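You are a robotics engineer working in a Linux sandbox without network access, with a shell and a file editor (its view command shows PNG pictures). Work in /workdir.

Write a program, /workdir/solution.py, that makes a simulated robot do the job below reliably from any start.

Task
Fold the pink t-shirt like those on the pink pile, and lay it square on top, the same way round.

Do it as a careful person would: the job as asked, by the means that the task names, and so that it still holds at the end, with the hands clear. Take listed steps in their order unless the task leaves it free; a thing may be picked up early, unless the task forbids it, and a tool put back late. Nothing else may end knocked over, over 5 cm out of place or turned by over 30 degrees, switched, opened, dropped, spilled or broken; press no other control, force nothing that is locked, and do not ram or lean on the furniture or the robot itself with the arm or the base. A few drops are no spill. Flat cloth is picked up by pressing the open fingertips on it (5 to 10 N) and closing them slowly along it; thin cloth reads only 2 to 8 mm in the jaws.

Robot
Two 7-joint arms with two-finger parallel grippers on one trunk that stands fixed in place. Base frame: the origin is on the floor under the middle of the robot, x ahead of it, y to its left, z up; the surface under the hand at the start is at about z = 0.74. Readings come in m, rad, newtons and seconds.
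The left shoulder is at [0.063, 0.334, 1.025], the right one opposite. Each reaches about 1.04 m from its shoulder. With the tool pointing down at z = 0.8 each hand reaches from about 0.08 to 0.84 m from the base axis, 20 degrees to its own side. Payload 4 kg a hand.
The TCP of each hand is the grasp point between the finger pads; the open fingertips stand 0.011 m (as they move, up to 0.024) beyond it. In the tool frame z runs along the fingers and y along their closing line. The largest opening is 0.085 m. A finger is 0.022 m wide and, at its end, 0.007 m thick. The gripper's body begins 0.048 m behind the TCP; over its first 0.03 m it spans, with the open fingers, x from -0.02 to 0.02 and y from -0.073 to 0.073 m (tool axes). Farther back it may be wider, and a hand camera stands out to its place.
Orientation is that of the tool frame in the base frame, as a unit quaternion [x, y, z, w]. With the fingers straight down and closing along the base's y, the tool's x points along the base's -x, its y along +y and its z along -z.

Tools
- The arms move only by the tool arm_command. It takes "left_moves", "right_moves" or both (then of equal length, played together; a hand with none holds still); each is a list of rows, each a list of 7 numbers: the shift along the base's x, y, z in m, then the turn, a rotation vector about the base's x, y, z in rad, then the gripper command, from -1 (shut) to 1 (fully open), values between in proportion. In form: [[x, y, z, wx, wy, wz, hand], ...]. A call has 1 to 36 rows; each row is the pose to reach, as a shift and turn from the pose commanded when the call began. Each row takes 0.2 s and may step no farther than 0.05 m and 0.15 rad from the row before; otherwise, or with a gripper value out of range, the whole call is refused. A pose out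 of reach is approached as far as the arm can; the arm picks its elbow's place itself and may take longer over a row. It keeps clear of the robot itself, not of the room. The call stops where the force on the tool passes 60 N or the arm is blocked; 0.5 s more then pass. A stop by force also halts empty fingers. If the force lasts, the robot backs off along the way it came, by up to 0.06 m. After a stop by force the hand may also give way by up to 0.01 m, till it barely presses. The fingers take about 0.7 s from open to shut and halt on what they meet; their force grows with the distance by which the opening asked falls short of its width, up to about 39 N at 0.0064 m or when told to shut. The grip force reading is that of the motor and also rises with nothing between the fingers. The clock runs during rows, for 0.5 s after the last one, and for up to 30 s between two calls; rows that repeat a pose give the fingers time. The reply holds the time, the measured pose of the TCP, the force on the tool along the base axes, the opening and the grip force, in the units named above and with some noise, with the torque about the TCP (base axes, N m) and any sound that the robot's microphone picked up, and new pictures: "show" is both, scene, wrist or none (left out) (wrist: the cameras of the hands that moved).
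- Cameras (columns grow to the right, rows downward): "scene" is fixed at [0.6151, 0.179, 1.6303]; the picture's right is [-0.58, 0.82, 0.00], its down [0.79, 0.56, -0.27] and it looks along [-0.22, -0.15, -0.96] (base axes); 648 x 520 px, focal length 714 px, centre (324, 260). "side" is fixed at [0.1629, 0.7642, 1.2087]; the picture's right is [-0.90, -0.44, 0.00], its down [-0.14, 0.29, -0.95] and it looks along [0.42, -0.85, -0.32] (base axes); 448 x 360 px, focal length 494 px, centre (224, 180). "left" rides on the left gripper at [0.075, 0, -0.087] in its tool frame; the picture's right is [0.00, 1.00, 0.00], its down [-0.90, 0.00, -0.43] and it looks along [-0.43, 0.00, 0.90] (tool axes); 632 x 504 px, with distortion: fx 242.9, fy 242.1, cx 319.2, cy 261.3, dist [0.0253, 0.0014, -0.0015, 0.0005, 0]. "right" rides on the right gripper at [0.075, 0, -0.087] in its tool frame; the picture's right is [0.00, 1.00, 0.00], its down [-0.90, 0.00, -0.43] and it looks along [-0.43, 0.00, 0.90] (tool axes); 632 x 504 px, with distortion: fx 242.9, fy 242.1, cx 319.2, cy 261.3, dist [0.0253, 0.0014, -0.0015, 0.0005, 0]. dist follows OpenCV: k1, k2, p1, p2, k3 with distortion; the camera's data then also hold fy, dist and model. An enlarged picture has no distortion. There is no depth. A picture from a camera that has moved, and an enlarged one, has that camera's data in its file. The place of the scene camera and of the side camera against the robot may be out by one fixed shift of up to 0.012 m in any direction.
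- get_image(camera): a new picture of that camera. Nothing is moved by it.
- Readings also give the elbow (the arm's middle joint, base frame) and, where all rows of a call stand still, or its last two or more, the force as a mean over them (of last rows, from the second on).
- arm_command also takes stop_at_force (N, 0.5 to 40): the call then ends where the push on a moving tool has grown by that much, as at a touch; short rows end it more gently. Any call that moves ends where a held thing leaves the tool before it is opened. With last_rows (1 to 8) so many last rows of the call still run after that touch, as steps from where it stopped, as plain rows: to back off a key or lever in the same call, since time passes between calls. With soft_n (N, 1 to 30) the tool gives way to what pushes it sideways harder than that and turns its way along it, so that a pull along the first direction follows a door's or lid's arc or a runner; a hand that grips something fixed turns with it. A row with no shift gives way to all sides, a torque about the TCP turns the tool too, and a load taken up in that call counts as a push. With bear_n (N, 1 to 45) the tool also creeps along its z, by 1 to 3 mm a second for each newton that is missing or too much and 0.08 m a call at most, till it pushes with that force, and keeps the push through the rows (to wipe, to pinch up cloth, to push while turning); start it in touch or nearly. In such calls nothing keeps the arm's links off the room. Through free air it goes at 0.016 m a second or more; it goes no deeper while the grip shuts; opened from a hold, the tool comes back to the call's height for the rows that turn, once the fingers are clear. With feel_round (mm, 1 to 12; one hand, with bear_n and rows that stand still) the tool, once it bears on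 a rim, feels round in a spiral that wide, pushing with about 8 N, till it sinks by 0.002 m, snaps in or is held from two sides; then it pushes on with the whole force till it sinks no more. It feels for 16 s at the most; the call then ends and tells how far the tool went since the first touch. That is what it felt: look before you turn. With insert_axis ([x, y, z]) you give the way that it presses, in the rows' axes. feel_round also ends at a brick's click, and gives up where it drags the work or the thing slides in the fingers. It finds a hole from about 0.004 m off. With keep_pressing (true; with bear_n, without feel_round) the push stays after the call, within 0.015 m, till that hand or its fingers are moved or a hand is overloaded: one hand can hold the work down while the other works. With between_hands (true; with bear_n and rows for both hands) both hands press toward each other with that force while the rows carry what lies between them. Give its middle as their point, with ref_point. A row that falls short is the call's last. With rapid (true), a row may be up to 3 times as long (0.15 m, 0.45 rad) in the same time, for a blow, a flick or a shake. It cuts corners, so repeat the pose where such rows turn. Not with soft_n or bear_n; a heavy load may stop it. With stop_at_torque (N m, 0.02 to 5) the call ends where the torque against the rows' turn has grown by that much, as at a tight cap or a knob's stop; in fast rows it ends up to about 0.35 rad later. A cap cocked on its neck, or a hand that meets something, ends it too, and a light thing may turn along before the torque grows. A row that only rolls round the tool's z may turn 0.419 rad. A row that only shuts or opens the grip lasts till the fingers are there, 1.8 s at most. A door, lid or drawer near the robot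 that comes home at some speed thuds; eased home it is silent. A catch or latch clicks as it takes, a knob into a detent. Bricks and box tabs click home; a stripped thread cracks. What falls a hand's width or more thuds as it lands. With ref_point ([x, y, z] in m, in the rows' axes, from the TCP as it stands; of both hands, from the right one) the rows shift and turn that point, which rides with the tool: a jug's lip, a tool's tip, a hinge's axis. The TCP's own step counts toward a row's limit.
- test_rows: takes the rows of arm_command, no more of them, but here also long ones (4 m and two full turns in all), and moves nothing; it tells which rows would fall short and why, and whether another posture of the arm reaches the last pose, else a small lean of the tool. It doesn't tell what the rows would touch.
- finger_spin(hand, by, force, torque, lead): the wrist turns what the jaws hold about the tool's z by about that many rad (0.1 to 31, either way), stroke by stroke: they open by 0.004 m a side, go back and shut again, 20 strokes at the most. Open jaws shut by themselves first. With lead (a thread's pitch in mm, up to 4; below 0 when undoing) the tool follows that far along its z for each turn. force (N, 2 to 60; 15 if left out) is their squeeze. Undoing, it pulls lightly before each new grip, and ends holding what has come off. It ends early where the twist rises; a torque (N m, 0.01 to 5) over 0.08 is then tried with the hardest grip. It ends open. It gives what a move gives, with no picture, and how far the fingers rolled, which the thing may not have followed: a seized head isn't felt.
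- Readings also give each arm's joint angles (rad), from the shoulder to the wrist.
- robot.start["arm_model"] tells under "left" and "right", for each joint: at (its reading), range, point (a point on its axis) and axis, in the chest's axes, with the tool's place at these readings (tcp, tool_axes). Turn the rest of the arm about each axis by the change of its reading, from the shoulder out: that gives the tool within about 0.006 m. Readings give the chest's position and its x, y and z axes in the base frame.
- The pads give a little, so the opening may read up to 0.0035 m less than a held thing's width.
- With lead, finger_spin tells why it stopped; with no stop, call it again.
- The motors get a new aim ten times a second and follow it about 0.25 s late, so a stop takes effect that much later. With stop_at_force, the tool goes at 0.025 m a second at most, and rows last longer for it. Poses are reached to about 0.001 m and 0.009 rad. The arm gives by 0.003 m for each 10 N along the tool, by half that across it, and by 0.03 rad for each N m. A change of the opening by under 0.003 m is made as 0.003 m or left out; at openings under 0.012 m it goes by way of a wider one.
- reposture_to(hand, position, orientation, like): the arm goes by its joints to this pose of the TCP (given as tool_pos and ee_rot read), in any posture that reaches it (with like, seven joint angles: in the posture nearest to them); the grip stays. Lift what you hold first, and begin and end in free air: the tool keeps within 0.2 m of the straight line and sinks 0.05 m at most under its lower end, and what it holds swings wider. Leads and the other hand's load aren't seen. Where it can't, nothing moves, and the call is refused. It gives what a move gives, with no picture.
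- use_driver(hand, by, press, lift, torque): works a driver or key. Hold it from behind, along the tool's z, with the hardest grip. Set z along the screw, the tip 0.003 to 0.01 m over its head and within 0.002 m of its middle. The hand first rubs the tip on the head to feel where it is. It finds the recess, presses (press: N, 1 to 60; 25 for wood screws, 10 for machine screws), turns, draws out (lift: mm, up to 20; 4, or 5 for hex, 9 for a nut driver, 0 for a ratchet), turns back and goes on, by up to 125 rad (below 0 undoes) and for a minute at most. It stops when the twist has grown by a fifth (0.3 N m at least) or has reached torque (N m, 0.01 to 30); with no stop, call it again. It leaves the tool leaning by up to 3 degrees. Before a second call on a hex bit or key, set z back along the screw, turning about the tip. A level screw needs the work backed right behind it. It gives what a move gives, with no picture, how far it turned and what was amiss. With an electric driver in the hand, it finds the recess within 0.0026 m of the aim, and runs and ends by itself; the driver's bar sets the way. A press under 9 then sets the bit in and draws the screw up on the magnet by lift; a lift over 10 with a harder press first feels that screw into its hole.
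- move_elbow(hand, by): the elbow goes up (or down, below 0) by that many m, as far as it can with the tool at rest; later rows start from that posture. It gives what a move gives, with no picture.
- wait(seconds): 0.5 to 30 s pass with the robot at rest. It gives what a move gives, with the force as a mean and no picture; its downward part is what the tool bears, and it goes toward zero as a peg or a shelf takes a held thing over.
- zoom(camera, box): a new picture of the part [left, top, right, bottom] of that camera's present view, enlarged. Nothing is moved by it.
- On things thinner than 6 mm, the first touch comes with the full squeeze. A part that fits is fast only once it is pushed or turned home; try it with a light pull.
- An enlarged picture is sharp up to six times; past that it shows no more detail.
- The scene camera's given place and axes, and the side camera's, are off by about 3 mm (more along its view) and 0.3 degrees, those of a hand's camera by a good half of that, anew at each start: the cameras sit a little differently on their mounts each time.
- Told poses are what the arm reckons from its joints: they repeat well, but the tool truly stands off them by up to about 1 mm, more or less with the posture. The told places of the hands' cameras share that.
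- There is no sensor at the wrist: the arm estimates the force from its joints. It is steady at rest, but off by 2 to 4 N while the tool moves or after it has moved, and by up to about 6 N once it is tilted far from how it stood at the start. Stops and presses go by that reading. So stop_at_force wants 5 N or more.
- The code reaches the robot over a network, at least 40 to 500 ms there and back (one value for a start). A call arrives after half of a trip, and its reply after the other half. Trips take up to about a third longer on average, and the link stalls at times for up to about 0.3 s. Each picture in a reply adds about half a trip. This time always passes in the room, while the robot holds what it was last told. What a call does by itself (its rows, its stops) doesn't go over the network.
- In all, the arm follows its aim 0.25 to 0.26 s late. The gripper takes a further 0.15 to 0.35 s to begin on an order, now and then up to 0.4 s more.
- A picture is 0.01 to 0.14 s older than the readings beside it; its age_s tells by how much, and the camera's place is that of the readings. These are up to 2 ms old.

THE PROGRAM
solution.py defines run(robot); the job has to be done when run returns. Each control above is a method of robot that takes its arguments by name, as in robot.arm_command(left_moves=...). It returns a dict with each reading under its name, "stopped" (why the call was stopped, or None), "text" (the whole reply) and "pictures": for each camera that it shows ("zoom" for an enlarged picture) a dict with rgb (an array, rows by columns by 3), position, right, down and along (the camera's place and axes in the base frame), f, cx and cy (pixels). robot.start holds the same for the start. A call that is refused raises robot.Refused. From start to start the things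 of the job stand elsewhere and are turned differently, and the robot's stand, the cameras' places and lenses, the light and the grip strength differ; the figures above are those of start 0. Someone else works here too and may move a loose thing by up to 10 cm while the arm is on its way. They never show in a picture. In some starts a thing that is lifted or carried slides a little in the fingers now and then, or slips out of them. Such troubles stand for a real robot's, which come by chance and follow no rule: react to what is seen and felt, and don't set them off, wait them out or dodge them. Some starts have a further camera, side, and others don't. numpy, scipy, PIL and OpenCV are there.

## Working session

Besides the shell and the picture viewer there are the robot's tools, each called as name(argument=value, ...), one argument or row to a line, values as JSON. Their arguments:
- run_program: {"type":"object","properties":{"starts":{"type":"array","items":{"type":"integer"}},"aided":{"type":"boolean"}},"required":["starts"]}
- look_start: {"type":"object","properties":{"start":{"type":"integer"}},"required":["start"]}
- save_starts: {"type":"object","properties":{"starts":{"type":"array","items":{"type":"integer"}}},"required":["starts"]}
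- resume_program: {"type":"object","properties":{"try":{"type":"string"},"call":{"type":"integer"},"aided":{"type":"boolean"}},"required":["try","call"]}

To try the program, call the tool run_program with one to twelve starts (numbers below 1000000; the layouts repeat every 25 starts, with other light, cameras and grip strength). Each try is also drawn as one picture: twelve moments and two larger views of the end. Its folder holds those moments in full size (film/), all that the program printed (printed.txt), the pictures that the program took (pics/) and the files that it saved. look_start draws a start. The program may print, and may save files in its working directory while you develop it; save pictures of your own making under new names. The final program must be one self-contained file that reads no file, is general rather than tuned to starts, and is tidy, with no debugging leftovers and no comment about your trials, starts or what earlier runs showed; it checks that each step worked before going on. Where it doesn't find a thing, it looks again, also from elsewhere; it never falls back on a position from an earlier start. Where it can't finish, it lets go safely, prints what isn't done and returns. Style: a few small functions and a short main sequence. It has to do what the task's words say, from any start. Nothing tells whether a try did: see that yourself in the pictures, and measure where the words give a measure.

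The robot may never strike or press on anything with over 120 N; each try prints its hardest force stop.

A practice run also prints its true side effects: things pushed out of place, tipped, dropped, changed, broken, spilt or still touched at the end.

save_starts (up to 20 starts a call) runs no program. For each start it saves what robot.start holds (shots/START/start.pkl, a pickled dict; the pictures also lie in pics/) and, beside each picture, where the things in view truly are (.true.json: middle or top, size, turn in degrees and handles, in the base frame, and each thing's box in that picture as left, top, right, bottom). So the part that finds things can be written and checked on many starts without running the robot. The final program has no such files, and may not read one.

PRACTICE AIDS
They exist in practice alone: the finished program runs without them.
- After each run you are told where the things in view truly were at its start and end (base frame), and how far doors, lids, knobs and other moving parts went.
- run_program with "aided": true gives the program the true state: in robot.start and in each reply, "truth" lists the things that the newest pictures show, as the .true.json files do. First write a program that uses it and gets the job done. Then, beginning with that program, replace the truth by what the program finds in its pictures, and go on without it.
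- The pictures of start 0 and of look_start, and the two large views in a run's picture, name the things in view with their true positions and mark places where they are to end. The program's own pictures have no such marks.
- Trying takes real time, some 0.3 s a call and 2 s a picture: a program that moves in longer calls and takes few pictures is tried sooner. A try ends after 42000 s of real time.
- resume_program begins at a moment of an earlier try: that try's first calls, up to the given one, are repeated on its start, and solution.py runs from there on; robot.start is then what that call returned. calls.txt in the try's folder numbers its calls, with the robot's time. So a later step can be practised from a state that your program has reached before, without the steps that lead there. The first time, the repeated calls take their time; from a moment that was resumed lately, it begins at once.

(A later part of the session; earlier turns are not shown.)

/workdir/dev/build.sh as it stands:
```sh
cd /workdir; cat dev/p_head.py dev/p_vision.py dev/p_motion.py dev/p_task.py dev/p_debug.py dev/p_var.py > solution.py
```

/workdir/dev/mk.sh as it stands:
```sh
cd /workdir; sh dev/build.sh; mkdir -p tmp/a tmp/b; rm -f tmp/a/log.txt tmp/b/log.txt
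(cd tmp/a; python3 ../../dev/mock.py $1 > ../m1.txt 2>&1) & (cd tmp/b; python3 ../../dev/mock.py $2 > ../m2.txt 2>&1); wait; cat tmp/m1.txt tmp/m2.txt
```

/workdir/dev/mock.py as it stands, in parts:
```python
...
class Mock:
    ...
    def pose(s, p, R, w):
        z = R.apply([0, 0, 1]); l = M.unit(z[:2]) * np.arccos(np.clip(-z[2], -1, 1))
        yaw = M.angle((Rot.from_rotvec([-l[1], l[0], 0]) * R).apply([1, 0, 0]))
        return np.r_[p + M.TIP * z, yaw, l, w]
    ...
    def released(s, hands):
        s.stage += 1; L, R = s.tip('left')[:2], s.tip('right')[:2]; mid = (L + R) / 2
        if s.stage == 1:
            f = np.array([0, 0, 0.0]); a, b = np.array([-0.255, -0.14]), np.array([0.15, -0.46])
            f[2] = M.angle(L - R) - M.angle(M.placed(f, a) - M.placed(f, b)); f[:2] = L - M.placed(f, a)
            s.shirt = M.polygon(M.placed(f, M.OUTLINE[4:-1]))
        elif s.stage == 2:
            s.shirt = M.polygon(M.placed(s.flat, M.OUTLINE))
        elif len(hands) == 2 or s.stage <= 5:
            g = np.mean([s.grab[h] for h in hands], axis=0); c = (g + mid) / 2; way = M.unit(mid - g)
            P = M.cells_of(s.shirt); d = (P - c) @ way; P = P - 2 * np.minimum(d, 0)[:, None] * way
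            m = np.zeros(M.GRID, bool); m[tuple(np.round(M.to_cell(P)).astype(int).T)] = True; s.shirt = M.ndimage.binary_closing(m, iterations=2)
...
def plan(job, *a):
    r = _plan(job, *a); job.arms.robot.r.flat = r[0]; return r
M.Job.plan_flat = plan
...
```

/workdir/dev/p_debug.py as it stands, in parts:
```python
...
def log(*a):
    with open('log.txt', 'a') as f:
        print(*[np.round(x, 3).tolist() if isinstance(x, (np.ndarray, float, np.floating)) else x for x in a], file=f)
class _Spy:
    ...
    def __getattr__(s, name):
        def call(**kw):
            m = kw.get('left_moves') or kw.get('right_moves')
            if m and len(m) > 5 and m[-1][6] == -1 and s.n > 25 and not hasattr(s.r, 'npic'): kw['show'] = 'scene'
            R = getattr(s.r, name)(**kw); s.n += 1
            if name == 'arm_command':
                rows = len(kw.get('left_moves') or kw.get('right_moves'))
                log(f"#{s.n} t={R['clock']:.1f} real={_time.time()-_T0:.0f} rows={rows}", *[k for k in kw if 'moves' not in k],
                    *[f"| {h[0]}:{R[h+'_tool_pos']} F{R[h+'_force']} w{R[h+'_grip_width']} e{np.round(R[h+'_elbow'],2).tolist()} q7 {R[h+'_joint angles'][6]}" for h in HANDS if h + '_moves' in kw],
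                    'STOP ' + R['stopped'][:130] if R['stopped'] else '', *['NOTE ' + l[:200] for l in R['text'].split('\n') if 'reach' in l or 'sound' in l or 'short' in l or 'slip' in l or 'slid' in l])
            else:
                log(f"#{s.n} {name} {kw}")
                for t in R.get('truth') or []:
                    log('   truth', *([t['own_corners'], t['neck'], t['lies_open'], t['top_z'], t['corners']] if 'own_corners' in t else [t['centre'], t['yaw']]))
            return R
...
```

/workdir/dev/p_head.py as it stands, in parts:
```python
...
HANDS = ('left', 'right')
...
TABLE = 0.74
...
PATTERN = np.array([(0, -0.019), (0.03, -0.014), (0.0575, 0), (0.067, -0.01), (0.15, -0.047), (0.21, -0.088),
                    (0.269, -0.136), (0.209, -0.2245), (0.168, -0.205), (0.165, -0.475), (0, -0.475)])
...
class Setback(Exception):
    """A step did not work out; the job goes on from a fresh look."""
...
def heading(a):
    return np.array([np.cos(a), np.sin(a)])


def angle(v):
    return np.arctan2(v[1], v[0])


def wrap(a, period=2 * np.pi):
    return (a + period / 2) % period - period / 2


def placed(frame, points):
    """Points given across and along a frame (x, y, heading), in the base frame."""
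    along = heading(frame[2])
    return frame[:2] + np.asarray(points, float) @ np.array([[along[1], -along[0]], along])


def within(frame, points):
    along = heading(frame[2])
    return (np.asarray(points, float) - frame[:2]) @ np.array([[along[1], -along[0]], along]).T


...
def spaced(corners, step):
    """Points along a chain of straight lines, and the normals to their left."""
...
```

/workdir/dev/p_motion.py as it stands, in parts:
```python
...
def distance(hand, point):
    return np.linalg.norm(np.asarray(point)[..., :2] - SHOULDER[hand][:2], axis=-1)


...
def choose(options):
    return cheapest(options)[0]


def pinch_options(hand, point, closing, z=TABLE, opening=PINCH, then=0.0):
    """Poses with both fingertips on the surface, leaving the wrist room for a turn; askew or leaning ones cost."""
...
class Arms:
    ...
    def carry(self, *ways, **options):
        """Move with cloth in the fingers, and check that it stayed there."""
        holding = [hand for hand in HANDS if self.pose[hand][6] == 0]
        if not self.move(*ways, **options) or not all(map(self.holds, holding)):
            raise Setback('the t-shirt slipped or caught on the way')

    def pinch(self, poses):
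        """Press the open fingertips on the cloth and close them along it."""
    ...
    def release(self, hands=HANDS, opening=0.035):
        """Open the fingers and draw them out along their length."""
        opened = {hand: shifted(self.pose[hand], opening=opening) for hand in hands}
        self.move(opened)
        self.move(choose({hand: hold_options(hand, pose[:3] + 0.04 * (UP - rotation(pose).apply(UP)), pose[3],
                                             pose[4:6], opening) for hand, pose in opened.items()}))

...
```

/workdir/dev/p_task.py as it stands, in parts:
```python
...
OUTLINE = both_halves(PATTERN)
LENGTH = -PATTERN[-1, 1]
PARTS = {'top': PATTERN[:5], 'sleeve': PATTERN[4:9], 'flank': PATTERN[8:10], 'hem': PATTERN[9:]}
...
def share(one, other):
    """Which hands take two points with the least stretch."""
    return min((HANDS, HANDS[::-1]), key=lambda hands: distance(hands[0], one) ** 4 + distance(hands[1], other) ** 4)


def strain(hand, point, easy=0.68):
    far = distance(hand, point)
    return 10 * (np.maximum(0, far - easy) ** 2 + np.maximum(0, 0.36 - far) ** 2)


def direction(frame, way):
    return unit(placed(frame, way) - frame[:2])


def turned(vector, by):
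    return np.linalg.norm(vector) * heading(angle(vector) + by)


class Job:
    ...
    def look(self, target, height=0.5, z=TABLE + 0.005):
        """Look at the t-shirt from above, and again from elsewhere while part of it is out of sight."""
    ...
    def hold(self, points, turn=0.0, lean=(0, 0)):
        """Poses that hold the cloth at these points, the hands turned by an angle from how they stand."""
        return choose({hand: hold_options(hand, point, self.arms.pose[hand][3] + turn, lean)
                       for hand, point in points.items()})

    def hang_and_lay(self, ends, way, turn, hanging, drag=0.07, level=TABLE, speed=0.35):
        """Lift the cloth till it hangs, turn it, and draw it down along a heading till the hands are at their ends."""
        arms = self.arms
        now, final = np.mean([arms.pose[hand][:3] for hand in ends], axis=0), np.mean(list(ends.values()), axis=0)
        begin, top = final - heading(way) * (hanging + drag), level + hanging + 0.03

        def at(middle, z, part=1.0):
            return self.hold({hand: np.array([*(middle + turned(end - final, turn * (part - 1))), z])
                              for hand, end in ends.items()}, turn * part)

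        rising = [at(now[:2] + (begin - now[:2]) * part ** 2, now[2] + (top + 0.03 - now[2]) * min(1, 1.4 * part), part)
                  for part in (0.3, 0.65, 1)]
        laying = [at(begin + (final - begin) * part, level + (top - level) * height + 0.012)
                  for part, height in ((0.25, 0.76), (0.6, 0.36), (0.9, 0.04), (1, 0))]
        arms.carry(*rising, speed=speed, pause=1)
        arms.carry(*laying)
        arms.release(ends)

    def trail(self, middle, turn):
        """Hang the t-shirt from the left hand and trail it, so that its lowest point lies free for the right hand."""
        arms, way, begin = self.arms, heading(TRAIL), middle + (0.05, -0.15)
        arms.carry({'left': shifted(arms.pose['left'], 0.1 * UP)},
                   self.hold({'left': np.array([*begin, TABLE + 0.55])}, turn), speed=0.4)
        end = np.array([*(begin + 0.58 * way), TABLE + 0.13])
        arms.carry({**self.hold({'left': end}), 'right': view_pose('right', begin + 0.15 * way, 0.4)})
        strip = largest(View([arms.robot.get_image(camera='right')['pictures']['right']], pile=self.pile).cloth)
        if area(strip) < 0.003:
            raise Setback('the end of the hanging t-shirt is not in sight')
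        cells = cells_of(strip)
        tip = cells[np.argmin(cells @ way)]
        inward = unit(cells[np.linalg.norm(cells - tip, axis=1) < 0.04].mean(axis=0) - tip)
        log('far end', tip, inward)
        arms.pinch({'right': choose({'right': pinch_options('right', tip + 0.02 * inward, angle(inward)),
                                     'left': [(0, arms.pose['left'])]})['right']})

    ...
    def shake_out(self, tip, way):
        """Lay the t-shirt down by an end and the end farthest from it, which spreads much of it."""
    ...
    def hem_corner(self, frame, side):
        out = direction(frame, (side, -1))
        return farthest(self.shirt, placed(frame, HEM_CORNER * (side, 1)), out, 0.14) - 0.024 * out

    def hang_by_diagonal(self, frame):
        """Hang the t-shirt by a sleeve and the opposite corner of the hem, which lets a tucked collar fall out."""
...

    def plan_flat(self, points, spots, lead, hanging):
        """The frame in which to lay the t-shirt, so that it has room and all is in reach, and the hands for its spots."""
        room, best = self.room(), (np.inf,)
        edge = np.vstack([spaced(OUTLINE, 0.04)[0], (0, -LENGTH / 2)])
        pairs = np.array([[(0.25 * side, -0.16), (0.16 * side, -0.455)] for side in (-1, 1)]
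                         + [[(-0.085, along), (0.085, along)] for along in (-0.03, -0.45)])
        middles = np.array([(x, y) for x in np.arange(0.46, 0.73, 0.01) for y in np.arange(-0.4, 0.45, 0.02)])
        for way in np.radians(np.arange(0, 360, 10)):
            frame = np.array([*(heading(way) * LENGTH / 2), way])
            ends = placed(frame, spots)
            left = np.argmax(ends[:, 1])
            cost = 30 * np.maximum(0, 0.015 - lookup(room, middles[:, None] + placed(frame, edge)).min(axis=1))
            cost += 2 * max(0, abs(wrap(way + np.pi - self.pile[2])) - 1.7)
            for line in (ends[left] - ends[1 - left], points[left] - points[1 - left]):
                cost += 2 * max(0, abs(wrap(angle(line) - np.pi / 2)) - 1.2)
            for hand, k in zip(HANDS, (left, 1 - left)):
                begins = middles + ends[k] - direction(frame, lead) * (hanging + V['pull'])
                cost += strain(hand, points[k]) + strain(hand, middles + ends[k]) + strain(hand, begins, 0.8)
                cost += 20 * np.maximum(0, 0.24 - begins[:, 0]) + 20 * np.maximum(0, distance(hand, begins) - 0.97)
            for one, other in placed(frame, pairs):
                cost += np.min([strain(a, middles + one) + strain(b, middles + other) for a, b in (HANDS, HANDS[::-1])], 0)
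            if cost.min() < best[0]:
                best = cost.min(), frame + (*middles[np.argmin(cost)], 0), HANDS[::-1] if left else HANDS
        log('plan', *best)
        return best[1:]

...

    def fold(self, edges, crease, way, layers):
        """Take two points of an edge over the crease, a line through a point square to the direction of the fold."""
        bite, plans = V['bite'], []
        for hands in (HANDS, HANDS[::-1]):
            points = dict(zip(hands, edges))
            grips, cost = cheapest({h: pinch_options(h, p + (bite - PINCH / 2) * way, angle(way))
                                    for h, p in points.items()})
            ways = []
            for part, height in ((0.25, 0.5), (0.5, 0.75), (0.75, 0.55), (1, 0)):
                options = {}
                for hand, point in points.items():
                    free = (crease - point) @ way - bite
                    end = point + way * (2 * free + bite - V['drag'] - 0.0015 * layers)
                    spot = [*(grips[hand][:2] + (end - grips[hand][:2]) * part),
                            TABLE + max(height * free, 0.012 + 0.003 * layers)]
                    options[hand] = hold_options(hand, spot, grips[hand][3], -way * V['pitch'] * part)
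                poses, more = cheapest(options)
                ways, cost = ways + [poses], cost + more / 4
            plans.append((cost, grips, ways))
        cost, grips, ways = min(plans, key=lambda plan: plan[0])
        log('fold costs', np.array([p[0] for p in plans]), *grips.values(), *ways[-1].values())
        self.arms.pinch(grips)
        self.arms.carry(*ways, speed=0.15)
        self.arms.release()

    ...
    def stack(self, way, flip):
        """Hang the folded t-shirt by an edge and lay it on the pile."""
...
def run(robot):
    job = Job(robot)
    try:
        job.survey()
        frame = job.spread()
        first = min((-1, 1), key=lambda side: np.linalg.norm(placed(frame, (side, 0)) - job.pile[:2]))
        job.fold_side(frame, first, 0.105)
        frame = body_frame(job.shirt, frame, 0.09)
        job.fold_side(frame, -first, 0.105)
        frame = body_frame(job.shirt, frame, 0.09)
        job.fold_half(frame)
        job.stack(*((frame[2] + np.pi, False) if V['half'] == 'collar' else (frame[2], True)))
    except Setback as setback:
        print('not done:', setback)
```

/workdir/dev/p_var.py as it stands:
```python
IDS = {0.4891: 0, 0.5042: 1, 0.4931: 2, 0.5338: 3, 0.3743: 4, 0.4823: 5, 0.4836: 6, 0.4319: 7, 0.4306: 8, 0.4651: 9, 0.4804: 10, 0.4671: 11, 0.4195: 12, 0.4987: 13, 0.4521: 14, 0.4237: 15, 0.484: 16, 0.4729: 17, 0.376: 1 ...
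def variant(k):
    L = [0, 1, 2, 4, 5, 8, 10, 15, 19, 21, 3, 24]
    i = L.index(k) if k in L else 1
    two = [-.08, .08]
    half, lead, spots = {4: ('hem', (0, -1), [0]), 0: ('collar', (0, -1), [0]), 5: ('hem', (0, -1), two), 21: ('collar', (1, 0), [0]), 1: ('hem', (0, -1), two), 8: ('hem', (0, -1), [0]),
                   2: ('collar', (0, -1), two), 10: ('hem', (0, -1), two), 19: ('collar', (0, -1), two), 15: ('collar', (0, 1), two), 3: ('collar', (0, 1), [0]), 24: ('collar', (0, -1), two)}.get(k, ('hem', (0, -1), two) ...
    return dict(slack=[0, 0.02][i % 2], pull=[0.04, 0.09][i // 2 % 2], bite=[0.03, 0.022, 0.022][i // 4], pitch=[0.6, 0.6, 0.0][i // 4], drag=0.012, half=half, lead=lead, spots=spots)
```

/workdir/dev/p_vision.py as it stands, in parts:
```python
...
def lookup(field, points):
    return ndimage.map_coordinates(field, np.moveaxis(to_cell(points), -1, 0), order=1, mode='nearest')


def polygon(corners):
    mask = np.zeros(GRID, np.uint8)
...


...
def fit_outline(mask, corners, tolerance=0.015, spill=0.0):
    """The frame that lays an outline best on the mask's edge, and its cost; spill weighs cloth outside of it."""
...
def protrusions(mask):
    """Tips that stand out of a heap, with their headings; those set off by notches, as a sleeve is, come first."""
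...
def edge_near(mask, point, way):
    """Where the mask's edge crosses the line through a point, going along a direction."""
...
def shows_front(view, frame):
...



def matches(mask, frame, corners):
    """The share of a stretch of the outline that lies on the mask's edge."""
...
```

```bash
cd /workdir && cp dev/p_task.py dev/old_task_007.py && python3 - <<'E'
import re
s=open('dev/p_task.py').read()
a=s.index("    def hang_and_lay("); b=s.index("    def trail(")
s=s[:a]+'''    def hang_and_lay(self, ends, way, turn, hanging, drag=0.07, level=TABLE, speed=0.35, pitch=0.0, back=None):
        """Lift the cloth till it hangs, turn it, and draw it down along a heading till the hands are at their ends."""
        arms = self.arms
        now, final = np.mean([arms.pose[hand][:3] for hand in ends], axis=0), np.mean(list(ends.values()), axis=0)
        begin, top = final - heading(way) * (hanging + drag - (back or 0)), level + hanging + 0.03

        def at(middle, z, part=1.0, lean=pitch):
            return self.hold({hand: np.array([*(middle + turned(end - final, turn * (part - 1))), z])
                              for hand, end in ends.items()}, turn * part, lean * heading(way + turn * (part - 1)))

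        rising = [at(now[:2] + (begin - now[:2]) * part ** 2, now[2] + (top + 0.03 - now[2]) * min(1, 1.4 * part), part)
                  for part in (0.3, 0.65, 1)]
        if back is None:
            laying = [at(begin + (final - begin) * part, level + (top - level) * height + 0.012, 1, min(pitch, most))
                      for part, height, most in ((0.25, 0.76, 2), (0.6, 0.36, 1), (0.9, 0.04, 0.6), (1, 0, 0.6))]
        else:
            over = final + back * heading(way)
            laying = [at(begin + (over - begin) * part, level + 0.09 + (top - level - 0.09) * height, 1, min(pitch, most))
                      for part, height, most in ((0.25, 0.72, 2), (0.6, 0.3, 1.2), (1, 0, 1))]
            laying += [at(over, level + 0.06, 1, min(pitch, 0.9)), at(over - 0.45 * back * heading(way), level + 0.028, 1, min(pitch, 0.7)),
                       at(final, level + 0.012, 1, min(pitch, 0.6))]
        arms.carry(*rising, speed=speed, pause=1)
        arms.carry(*laying)
        arms.release(ends)

'''+s[b:]
a=s.index("    def plan_flat("); b=s.index("    def fold(self")
s=s[:a]+'''    def plan_flat(self, points, spots, hanging, pull):
        """The frame in which to lay the t-shirt, so that it has room and all is in reach, and the hands for its spots."""
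        room, best = self.room(), (np.inf,)
        edge = np.vstack([spaced(OUTLINE, 0.04)[0], (0, -LENGTH / 2)])
        pairs = np.array([[(0.25 * side, -0.16), (0.16 * side, -0.455)] for side in (-1, 1)]
                         + [[(-0.085, -0.03), (0.085, -0.03)]] + [[(-0.15, -0.46 + by), (0.15, -0.46 + by)] for by in (0, pull)])
        middles = np.array([(x, y) for x in np.arange(0.42, 0.73, 0.01) for y in np.arange(-0.4, 0.45, 0.02)])
        for way in np.radians(np.arange(0, 360, 10)):
            frame = np.array([*(heading(way) * LENGTH / 2), way])
            ends = placed(frame, spots + (0, pull))
            common = 30 * np.maximum(0, 0.015 - lookup(room, middles[:, None] + placed(frame, edge)).min(axis=1))
            common += 10 * np.maximum(0, 0.005 - lookup(room, middles[:, None] + placed(frame, edge + (0, pull))).min(axis=1))
            for one, other in placed(frame, pairs):
                common += np.min([strain(a, middles + one) + strain(b, middles + other) for a, b in (HANDS, HANDS[::-1])], 0)
            for left in (0, 1):
                cost = common.copy()
                for line in (ends[left] - ends[1 - left], points[left] - points[1 - left]):
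                    cost += 2 * max(0, abs(wrap(angle(line) - np.pi / 2)) - 1.2)
                for hand, k in zip(HANDS, (left, 1 - left)):
                    begins = middles + ends[k] - heading(way) * (hanging + 0.05)
                    cost += strain(hand, points[k]) + strain(hand, middles + ends[k]) + strain(hand, begins, 0.8)
                    cost += 20 * np.maximum(0, 0.24 - begins[:, 0]) + 20 * np.maximum(0, distance(hand, begins) - 0.97)
                if cost.min() < best[0]:
                    best = cost.min(), frame + (*middles[np.argmin(cost)], 0), HANDS[::-1] if left else HANDS
        log('plan', *best)
        return best[1:]

    def hang_by_shoulders(self, frame, W):
        """Hang the t-shirt by its shoulders and lay it on its front."""
        grip = np.array([W['u'], np.interp(W['u'], *PATTERN[:7].T)])
        outward = [direction(frame, (side * 0.5, 0.87)) for side in (-1, 1)]
        points = np.array([edge_near(self.shirt, placed(frame, grip * (side, 1)), out) - W['in'] * out
                           for side, out in zip((-1, 1), outward)])
        over = shows_front(self.view, frame)
        spots = (grip - (0.016, 0.025)) * np.array([(-1, 1), (1, 1)]) * (-1 if over else 1, 1)
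        hanging = LENGTH + spots[0, 1]
        flat, hands = self.plan_flat(points, spots, hanging, W['pull'])
        ends, points = dict(zip(hands, placed(flat, spots + (0, W['pull'])))), dict(zip(hands, points))
        turn = np.subtract(*(wrap(angle(at['left'] - at['right']) - np.pi / 2) for at in (ends, points)))
        log('shoulder hang', W, 'over', over, 'turn', turn)
        self.arms.pinch(choose({h: pinch_options(h, points[h], angle(out), then=turn) for h, out in zip(hands, outward)}))
        self.hang_and_lay(ends, flat[2], turn, hanging, 0.05, pitch=W['pitch'], back=W['back'])
        self.look(placed(flat, (0, W['pull'] - LENGTH / 2)))
        return flat

    def pull_hem(self, flat, pull):
        """Drag the t-shirt by its hem, which unrolls what is tucked under at the collar."""
        laid = np.array([*placed(flat, (0, pull)), flat[2]])
        points = [self.hem_corner(laid, side) for side in (-1, 1)]
        log('hem', within(laid, points))
        hands = share(*points)
        self.arms.pinch(choose({h: pinch_options(h, point, flat[2]) for h, point in zip(hands, points)}))
        self.arms.carry(*(self.hold({h: np.array([*(point - by * heading(flat[2])), TABLE + z]) for h, point in zip(hands, points)})
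                          for by, z in ((0.02, 0.02), (pull - 0.02, 0.02), (pull, 0.012))), speed=0.12)
        self.arms.release()
        self.look(placed(flat, (0, -LENGTH / 2)))

    def state(self):
        frame, error = fit_outline(self.shirt, OUTLINE, spill=1.0)
        parts = [np.array([matches(self.shirt, frame, (part * (side, 1))[::side]) for side in (-1, 1)]) for part in PARTS.values()]
        log('state', frame, error, *parts, shows_front(self.view, frame))
        return frame, parts

    def spread(self):
        """Hang and lay the t-shirt, each time by the best ends that show, till it lies flat on its front."""
        hangs = 0
        for _ in range(4):
            frame, (top, sleeve, flank, hem) = self.state()
            if min(*top, *flank, *hem) > 0.7 and not shows_front(self.view, frame):
                return frame
            if hangs == 2:
                break
            if min(top) > 0.7 or hangs and min(hem) > 0.7:
                W = V['hang'][hangs]
                hangs += 1
                flat = self.hang_by_shoulders(frame, W)
                self.state()
                self.pull_hem(flat, W['pull'])
            elif min(hem) > 0.8 and min(flank) > 0.5 and min(sleeve) > 0.15:
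                self.hang_by_diagonal(frame)
            else:
                room = self.room()
                tips = sorted(protrusions(self.shirt), key=lambda found: lookup(room, found[0][None])[0] < 0.025)
                tip, way = tips[0]
                self.shake_out(tip - 0.016 * heading(way), way)
        raise Setback('the t-shirt would not lie flat')

'''+s[b:]
s=s.replace("""        job.stack(*((frame[2] + np.pi, False) if V['half'] == 'collar' else (frame[2], True)))\n""","")
open('dev/p_task.py','w').write(s)
v=open('dev/p_var.py').read().split('\n')[0]
v+='''
def variant(k):
    L = [0, 1, 2, 3, 5, 6, 8, 9, 15, 16, 21, 24]
    i = L.index(k) if k in L else 1
    H = [(.15, None, 0, .06), (.15, 0, 1.1, .06), (.17, None, .6, .16), (.17, .06, 0, .11), (.17, 0, .9, .08), (.19, None, 0, .2),
         (.19, .07, 0, .13), (.19, 0, .6, .12), (.21, None, 0, .22), (.19, .05, .6, .1), (.13, None, 1.2, .06), (.18, None, 0, .16)]
    W = [dict(u=u, back=b, pitch=p, pull=d, **{'in': 0.008}) for u, b, p, d in H]
    return dict(hang=[W[i], W[[7, 5, 6, 11, 5, 6, 11, 5, 6, 5, 9, 7][i]]], bite=[0.03, 0.022][i % 2], pitch=[0.6, 0.3][i // 2 % 2], drag=0.012, half='collar')
'''
open('dev/p_var.py','w').write(v)
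d=open('dev/p_debug.py').read()
d=d.replace("""            if m and len(m) > 5 and m[-1][6] == -1 and s.n > 25 and not hasattr(s.r, 'npic'): kw['show'] = 'scene'\n""","""            if m and len(m) > 5 and m[-1][6] == -1 and s.n > 30 and type(s.r).__name__ != 'Mock': kw['show'] = 'both'\n""")
open('dev/p_debug.py','w').write(d)
m=open('dev/mock.py').read()
m=m.replace("""        elif s.stage == 2:
            s.shirt = M.polygon(M.placed(s.flat, M.OUTLINE))
        elif len(hands) == 2 or s.stage <= 5:""","""        elif s.stage == 2:
            s.shirt = M.polygon(M.placed(s.flat, M.OUTLINE + (0, s.pull)))
        elif s.stage == 3:
            s.shirt = M.polygon(M.placed(s.flat, M.OUTLINE))
        elif len(hands) == 2 or s.stage <= 6:""").replace("job.arms.robot.r.flat = r[0];","job.arms.robot.r.flat = r[0]; job.arms.robot.r.pull = a[-1];")
open('dev/mock.py','w').write(m)
E
sh dev/mk.sh "0 1 2 3 5 6" "8 9 15 16 21 24"; grep -h "^plan\|^shoulder\|^variant" tmp/a/log.txt tmp/b/log.txt | cut -c1-150 | grep -v variant
```

```text
== start 0
   clock 102 stage 6 pics 21 cpu 9
== start 1
   !! stage 5 t 93.8 slack 0.01 gap 0.002 [0.38 0.08 0.77] [ 0.38 -0.09  0.77]
   !! stage 5 t 98.2 slack 0.024 gap 0.002 [0.38 0.08 0.77] [ 0.38 -0.09  0.77]
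   clock 102 stage 6 pics 21 cpu 9
== start 2
   clock 104 stage 6 pics 21 cpu 9
== start 3
   clock 103 stage 6 pics 21 cpu 9
== start 5
   clock 103 stage 6 pics 21 cpu 9
== start 6
   !! q7 left -2.76
   !! q7 left -2.79
   !! q7 left -2.79
   !! q7 left -2.82
   !! q7 left -2.84
   clock 104 stage 6 pics 21 cpu 9
== start 8
   clock 104 stage 6 pics 21 cpu 9
== start 9
   clock 103 stage 6 pics 21 cpu 9
== start 15
   clock 103 stage 6 pics 21 cpu 9
== start 16
   clock 103 stage 6 pics 21 cpu 9
== start 21
   !! stage 1 t 47.4 slack -0.018 gap 0.035 [0.72 0.05 0.75] [ 0.76 -0.17  0.75]
   clock 105 stage 6 pics 21 cpu 9
== start 24
   clock 103 stage 6 pics 21 cpu 9
plan 0.5389999747276306 [0.828, 0.1, 0.0] ('left', 'right')
shoulder hang {'u': 0.15, 'back': None, 'pitch': 0, 'pull': 0.06, 'in': 0.008} over False turn -0.66
plan 0.20900000631809235 [0.798, 0.0, 0.0] ('left', 'right')
shoulder hang {'u': 0.15, 'back': 0, 'pitch': 1.1, 'pull': 0.06, 'in': 0.008} over False turn -0.66
plan 0.8629999756813049 [0.828, 0.06, 0.0] ('left', 'right')
shoulder hang {'u': 0.17, 'back': None, 'pitch': 0.6, 'pull': 0.16, 'in': 0.008} over False turn -0.663
plan 0.4399999976158142 [0.818, 0.0, 0.0] ('left', 'right')
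shoulder hang {'u': 0.17, 'back': 0.06, 'pitch': 0, 'pull': 0.11, 'in': 0.008} over False turn -0.663
plan 0.6980000138282776 [0.828, 0.16, 0.0] ('left', 'right')
shoulder hang {'u': 0.17, 'back': 0, 'pitch': 0.9, 'pull': 0.08, 'in': 0.008} over False turn -0.662
plan 0.3630000054836273 [0.758, 0.0, 0.0] ('left', 'right')
shoulder hang {'u': 0.19, 'back': None, 'pitch': 0, 'pull': 0.2, 'in': 0.008} over False turn -0.663
plan 1.1089999675750732 [0.868, 0.04, 0.0] ('left', 'right')
shoulder hang {'u': 0.19, 'back': 0.07, 'pitch': 0, 'pull': 0.13, 'in': 0.008} over False turn -0.662
plan 0.5210000276565552 [0.828, 0.06, 0.0] ('left', 'right')
shoulder hang {'u': 0.19, 'back': 0, 'pitch': 0.6, 'pull': 0.12, 'in': 0.008} over False turn -0.661
plan 1.0199999809265137 [0.828, 0.02, 0.0] ('left', 'right')
shoulder hang {'u': 0.21, 'back': None, 'pitch': 0, 'pull': 0.22, 'in': 0.008} over False turn -0.663
plan 0.1809999942779541 [0.778, 0.08, 0.0] ('left', 'right')
shoulder hang {'u': 0.19, 'back': 0.05, 'pitch': 0.6, 'pull': 0.1, 'in': 0.008} over False turn -0.663
plan 0.14399999380111694 [0.744, -0.059, 0.175] ('left', 'right')
shoulder hang {'u': 0.13, 'back': None, 'pitch': 1.2, 'pull': 0.06, 'in': 0.008} over False turn -0.493
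plan 1.3420000076293945 [0.868, 0.04, 0.0] ('left', 'right')
shoulder hang {'u': 0.18, 'back': None, 'pitch': 0, 'pull': 0.16, 'in': 0.008} over False turn -0.666
```

run_program(
  starts=[0,1,2,3,5,6,8,9,15,16,21,24],
  aided=true,
)

```text
start 0: the program ran to its end; ended at 143 s after 76 calls; force stops 0; side effects: none; picture: runs/008_start0/film.png
truly, at the start (base frame, m): pink t-shirt middle [0.614, 0.156, 0.766], its own corners (two of the hem, then the upper outer ends) [[0.564, 0.162, 0.742], [0.624, 0.145, 0.767], [0.502, 0.214, 0.742], [0.61, 0.068, 0.741]], the middle of its top edge [0.661, 0.273, 0.743], 20% lying open; folded pink t-shirt middle [0.54, -0.286, 0.771], turned -95.0 degrees
truly, at the end (base frame, m): pink t-shirt middle [0.463, 0.083, 0.753], its own corners (two of the hem, then the upper outer ends) [[0.31, 0.018, 0.757], [0.321, 0.244, 0.737], [0.525, 0.121, 0.76], [0.513, 0.033, 0.752]], the middle of its top edge [0.363, 0.092, 0.753], 37% lying open; folded pink t-shirt middle [0.54, -0.286, 0.771], turned -95.0 degrees

start 1: the program ran to its end; ended at 105 s after 52 calls; force stops 0; side effects: none; picture: runs/008_start1/film.png
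truly, at the start (base frame, m): pink t-shirt middle [0.459, -0.018, 0.766], its own corners (two of the hem, then the upper outer ends) [[0.419, 0.011, 0.742], [0.463, -0.033, 0.767], [0.389, 0.087, 0.742], [0.413, -0.093, 0.741]], the middle of its top edge [0.556, 0.062, 0.743], 20% lying open; folded pink t-shirt middle [0.43, -0.408, 0.771], turned -69.0 degrees; folded pink t-shirt middle [0.439, -0.397, 0.75], turned -72.0 degrees
truly, at the end (base frame, m): pink t-shirt middle [0.519, -0.009, 0.745], its own corners (two of the hem, then the upper outer ends) [[0.278, -0.171, 0.745], [0.275, 0.155, 0.744], [0.597, 0.227, 0.741], [0.635, -0.25, 0.758]], the middle of its top edge [0.739, 0.003, 0.742], 92% lying open; folded pink t-shirt middle [0.43, -0.408, 0.771], turned -69.0 degrees; folded pink t-shirt middle [0.439, -0.397, 0.75], turned -72.0 degrees
not done: the fingers closed on nothing

start 2: the program ran to its end; ended at 150 s after 70 calls; force stops 0; side effects: club tee is still touched; picture: runs/008_start2/film.png
truly, at the start (base frame, m): pink t-shirt middle [0.589, 0.007, 0.766], its own corners (two of the hem, then the upper outer ends) [[0.542, 0.022, 0.742], [0.597, -0.005, 0.767], [0.489, 0.083, 0.742], [0.571, -0.079, 0.741]], the middle of its top edge [0.655, 0.115, 0.743], 20% lying open; folded pink t-shirt middle [0.613, -0.384, 0.771], turned -69.0 degrees; folded pink t-shirt middle [0.621, -0.372, 0.75], turned -72.0 degrees
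truly, at the end (base frame, m): pink t-shirt middle [0.563, 0.038, 0.746], its own corners (two of the hem, then the upper outer ends) [[0.307, -0.03, 0.737], [0.333, 0.178, 0.754], [0.649, 0.057, 0.745], [0.669, 0.038, 0.762]], the middle of its top edge [0.775, 0.041, 0.744], 60% lying open; folded pink t-shirt middle [0.621, -0.372, 0.75], turned -72.0 degrees; folded pink t-shirt middle [0.613, -0.384, 0.771], turned -69.0 degrees
not done: the fingers closed on nothing

start 3: the program ran to its end; ended at 87 s after 49 calls; force stops 0; side effects: none; picture: runs/008_start3/film.png
truly, at the start (base frame, m): pink t-shirt middle [0.362, -0.131, 0.766], its own corners (two of the hem, then the upper outer ends) [[0.314, -0.12, 0.742], [0.372, -0.143, 0.767], [0.256, -0.063, 0.742], [0.351, -0.218, 0.741]], the middle of its top edge [0.419, -0.019, 0.743], 20% lying open; folded pink t-shirt middle [0.437, -0.472, 0.771], turned -91.0 degrees; folded pink t-shirt middle [0.446, -0.469, 0.75], turned -94.0 degrees
truly, at the end (base frame, m): pink t-shirt middle [0.525, -0.062, 0.745], its own corners (two of the hem, then the upper outer ends) [[0.359, -0.286, 0.742], [0.256, 0.035, 0.751], [0.572, 0.198, 0.759], [0.724, -0.246, 0.748]], the middle of its top edge [0.709, 0.005, 0.742], 85% lying open
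not done: an edge of the t-shirt is not where it belongs

start 5: the program ran to its end; ended at 203 s after 95 calls; force stops 0; side effects: none; picture: runs/008_start5/film.png
truly, at the start (base frame, m): pink t-shirt middle [0.615, -0.017, 0.766], its own corners (two of the hem, then the upper outer ends) [[0.572, 0.008, 0.742], [0.62, -0.031, 0.767], [0.535, 0.081, 0.742], [0.577, -0.096, 0.741]], the middle of its top edge [0.704, 0.072, 0.743], 20% lying open; folded pink t-shirt middle [0.653, -0.251, 0.771], turned -102.0 degrees; folded pink t-shirt middle [0.663, -0.254, 0.75], turned -105.0 degrees
truly, at the end (base frame, m): pink t-shirt middle [0.463, 0.192, 0.751], its own corners (two of the hem, then the upper outer ends) [[0.308, 0.127, 0.762], [0.322, 0.336, 0.74], [0.532, 0.244, 0.745], [0.492, 0.197, 0.745]], the middle of its top edge [0.363, 0.203, 0.749], 38% lying open

start 6: the program ran to its end; ended at 152 s after 70 calls; force stops 0; side effects: none; picture: runs/008_start6/film.png
truly, at the start (base frame, m): pink t-shirt middle [0.469, 0.021, 0.766], its own corners (two of the hem, then the upper outer ends) [[0.419, 0.026, 0.742], [0.479, 0.01, 0.767], [0.356, 0.077, 0.742], [0.467, -0.067, 0.741]], the middle of its top edge [0.514, 0.138, 0.743], 20% lying open; folded pink t-shirt middle [0.53, -0.4, 0.771], turned -105.0 degrees; folded pink t-shirt middle [0.54, -0.402, 0.75], turned -108.0 degrees
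truly, at the end (base frame, m): pink t-shirt middle [0.464, 0.015, 0.745], its own corners (two of the hem, then the upper outer ends) [[0.225, -0.067, 0.777], [0.24, 0.138, 0.742], [0.584, 0.256, 0.749], [0.572, 0.003, 0.761]], the middle of its top edge [0.683, -0.01, 0.742], 75% lying open; folded pink t-shirt middle [0.53, -0.4, 0.771], turned -105.0 degrees; folded pink t-shirt middle [0.54, -0.402, 0.75], turned -108.0 degrees
not done: the fingers closed on nothing

start 8: the program ran to its end; ended at 112 s after 49 calls; force stops 0; side effects: none; picture: runs/008_start8/film.png
truly, at the start (base frame, m): pink t-shirt middle [0.595, 0.001, 0.766], its own corners (two of the hem, then the upper outer ends) [[0.561, 0.037, 0.742], [0.596, -0.014, 0.767], [0.546, 0.116, 0.742], [0.537, -0.065, 0.741]], the middle of its top edge [0.706, 0.061, 0.743], 20% lying open; folded pink t-shirt middle [0.635, -0.353, 0.771], turned -97.0 degrees; folded pink t-shirt middle [0.644, -0.357, 0.75], turned -100.0 degrees
truly, at the end (base frame, m): pink t-shirt middle [0.685, 0.035, 0.746], its own corners (two of the hem, then the upper outer ends) [[0.455, -0.128, 0.742], [0.467, 0.215, 0.749], [0.784, 0.282, 0.758], [0.759, -0.212, 0.76]], the middle of its top edge [0.845, 0.026, 0.743], 78% lying open
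not done: an edge of the t-shirt is not where it belongs

start 9: the program ran to its end; ended at 126 s after 68 calls; force stops 0; side effects: none; picture: runs/008_start9/film.png
truly, at the start (base frame, m): pink t-shirt middle [0.489, 0.052, 0.766], its own corners (two of the hem, then the upper outer ends) [[0.456, 0.09, 0.742], [0.489, 0.037, 0.767], [0.443, 0.17, 0.742], [0.428, -0.011, 0.741]], the middle of its top edge [0.601, 0.109, 0.743], 20% lying open; folded pink t-shirt middle [0.5, -0.332, 0.771], turned -81.0 degrees; folded pink t-shirt middle [0.511, -0.32, 0.75], turned -83.0 degrees
truly, at the end (base frame, m): pink t-shirt middle [0.572, 0.033, 0.744], its own corners (two of the hem, then the upper outer ends) [[0.329, -0.155, 0.754], [0.337, 0.167, 0.742], [0.683, 0.304, 0.748], [0.662, -0.173, 0.766]], the middle of its top edge [0.791, 0.049, 0.742], 94% lying open
not done: the t-shirt would not lie flat

start 15: the program ran to its end; ended at 155 s after 76 calls; force stops 0; side effects: none; picture: runs/008_start15/film.png
truly, at the start (base frame, m): pink t-shirt middle [0.526, 0.03, 0.766], its own corners (two of the hem, then the upper outer ends) [[0.489, 0.062, 0.742], [0.529, 0.015, 0.767], [0.465, 0.14, 0.742], [0.475, -0.042, 0.741]], the middle of its top edge [0.63, 0.101, 0.743], 20% lying open; folded pink t-shirt middle [0.57, -0.341, 0.771], turned -120.0 degrees; folded pink t-shirt middle [0.58, -0.338, 0.75], turned -122.0 degrees
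truly, at the end (base frame, m): pink t-shirt middle [0.457, 0.029, 0.751], its own corners (two of the hem, then the upper outer ends) [[0.3, -0.065, 0.762], [0.311, 0.127, 0.755], [0.472, 0.058, 0.745], [0.508, 0.013, 0.751]], the middle of its top edge [0.364, 0.027, 0.747], 34% lying open

start 16: the program ran to its end; ended at 171 s after 73 calls; force stops 0; side effects: club tee is still touched; picture: runs/008_start16/film.png
truly, at the start (base frame, m): pink t-shirt middle [0.493, 0.054, 0.766], its own corners (two of the hem, then the upper outer ends) [[0.443, 0.055, 0.742], [0.504, 0.043, 0.767], [0.376, 0.099, 0.742], [0.499, -0.034, 0.741]], the middle of its top edge [0.527, 0.175, 0.743], 20% lying open; folded pink t-shirt middle [0.533, -0.358, 0.771], turned -69.0 degrees; folded pink t-shirt middle [0.542, -0.347, 0.75], turned -71.0 degrees
truly, at the end (base frame, m): pink t-shirt middle [0.572, 0.064, 0.746], its own corners (two of the hem, then the upper outer ends) [[0.304, 0.052, 0.753], [0.344, 0.143, 0.756], [0.688, 0.021, 0.773], [0.666, 0.045, 0.754]], the middle of its top edge [0.788, 0.021, 0.742], 58% lying open; folded pink t-shirt middle [0.542, -0.347, 0.75], turned -71.0 degrees; folded pink t-shirt middle [0.533, -0.358, 0.771], turned -69.0 degrees
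not done: the fingers closed on nothing

start 21: the program ran to its end; ended at 170 s after 81 calls; force stops 0; side effects: none; picture: runs/008_start21/film.png
truly, at the start (base frame, m): pink t-shirt middle [0.435, -0.467, 0.766], its own corners (two of the hem, then the upper outer ends) [[0.39, -0.447, 0.742], [0.442, -0.481, 0.767], [0.345, -0.379, 0.742], [0.406, -0.55, 0.741]], the middle of its top edge [0.514, -0.369, 0.743], 20% lying open; folded pink t-shirt middle [0.4, -0.796, 0.771], turned -81.0 degrees; folded pink t-shirt middle [0.412, -0.784, 0.75], turned -84.0 degrees
truly, at the end (base frame, m): pink t-shirt middle [0.501, -0.099, 0.747], its own corners (two of the hem, then the upper outer ends) [[0.445, 0.163, 0.752], [0.613, 0.09, 0.742], [0.636, -0.203, 0.768], [0.362, -0.109, 0.773]], the middle of its top edge [0.426, -0.292, 0.743], 72% lying open
not done: the t-shirt would not lie flat

start 24: the program ran to its end; ended at 214 s after 95 calls; force stops 0; side effects: none; picture: runs/008_start24/film.png
truly, at the start (base frame, m): pink t-shirt middle [0.613, 0.024, 0.766], its own corners (two of the hem, then the upper outer ends) [[0.579, 0.06, 0.742], [0.614, 0.009, 0.767], [0.564, 0.139, 0.742], [0.555, -0.042, 0.741]], the middle of its top edge [0.724, 0.084, 0.743], 20% lying open; folded pink t-shirt middle [0.556, -0.338, 0.771], turned -90.0 degrees; folded pink t-shirt middle [0.565, -0.335, 0.75], turned -93.0 degrees
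truly, at the end (base frame, m): pink t-shirt middle [0.515, 0.044, 0.753], its own corners (two of the hem, then the upper outer ends) [[0.376, -0.016, 0.758], [0.374, 0.16, 0.754], [0.575, 0.081, 0.745], [0.578, 0.014, 0.749]], the middle of its top edge [0.411, 0.053, 0.746], 35% lying open; folded pink t-shirt middle [0.556, -0.338, 0.771], turned -90.0 degrees
```

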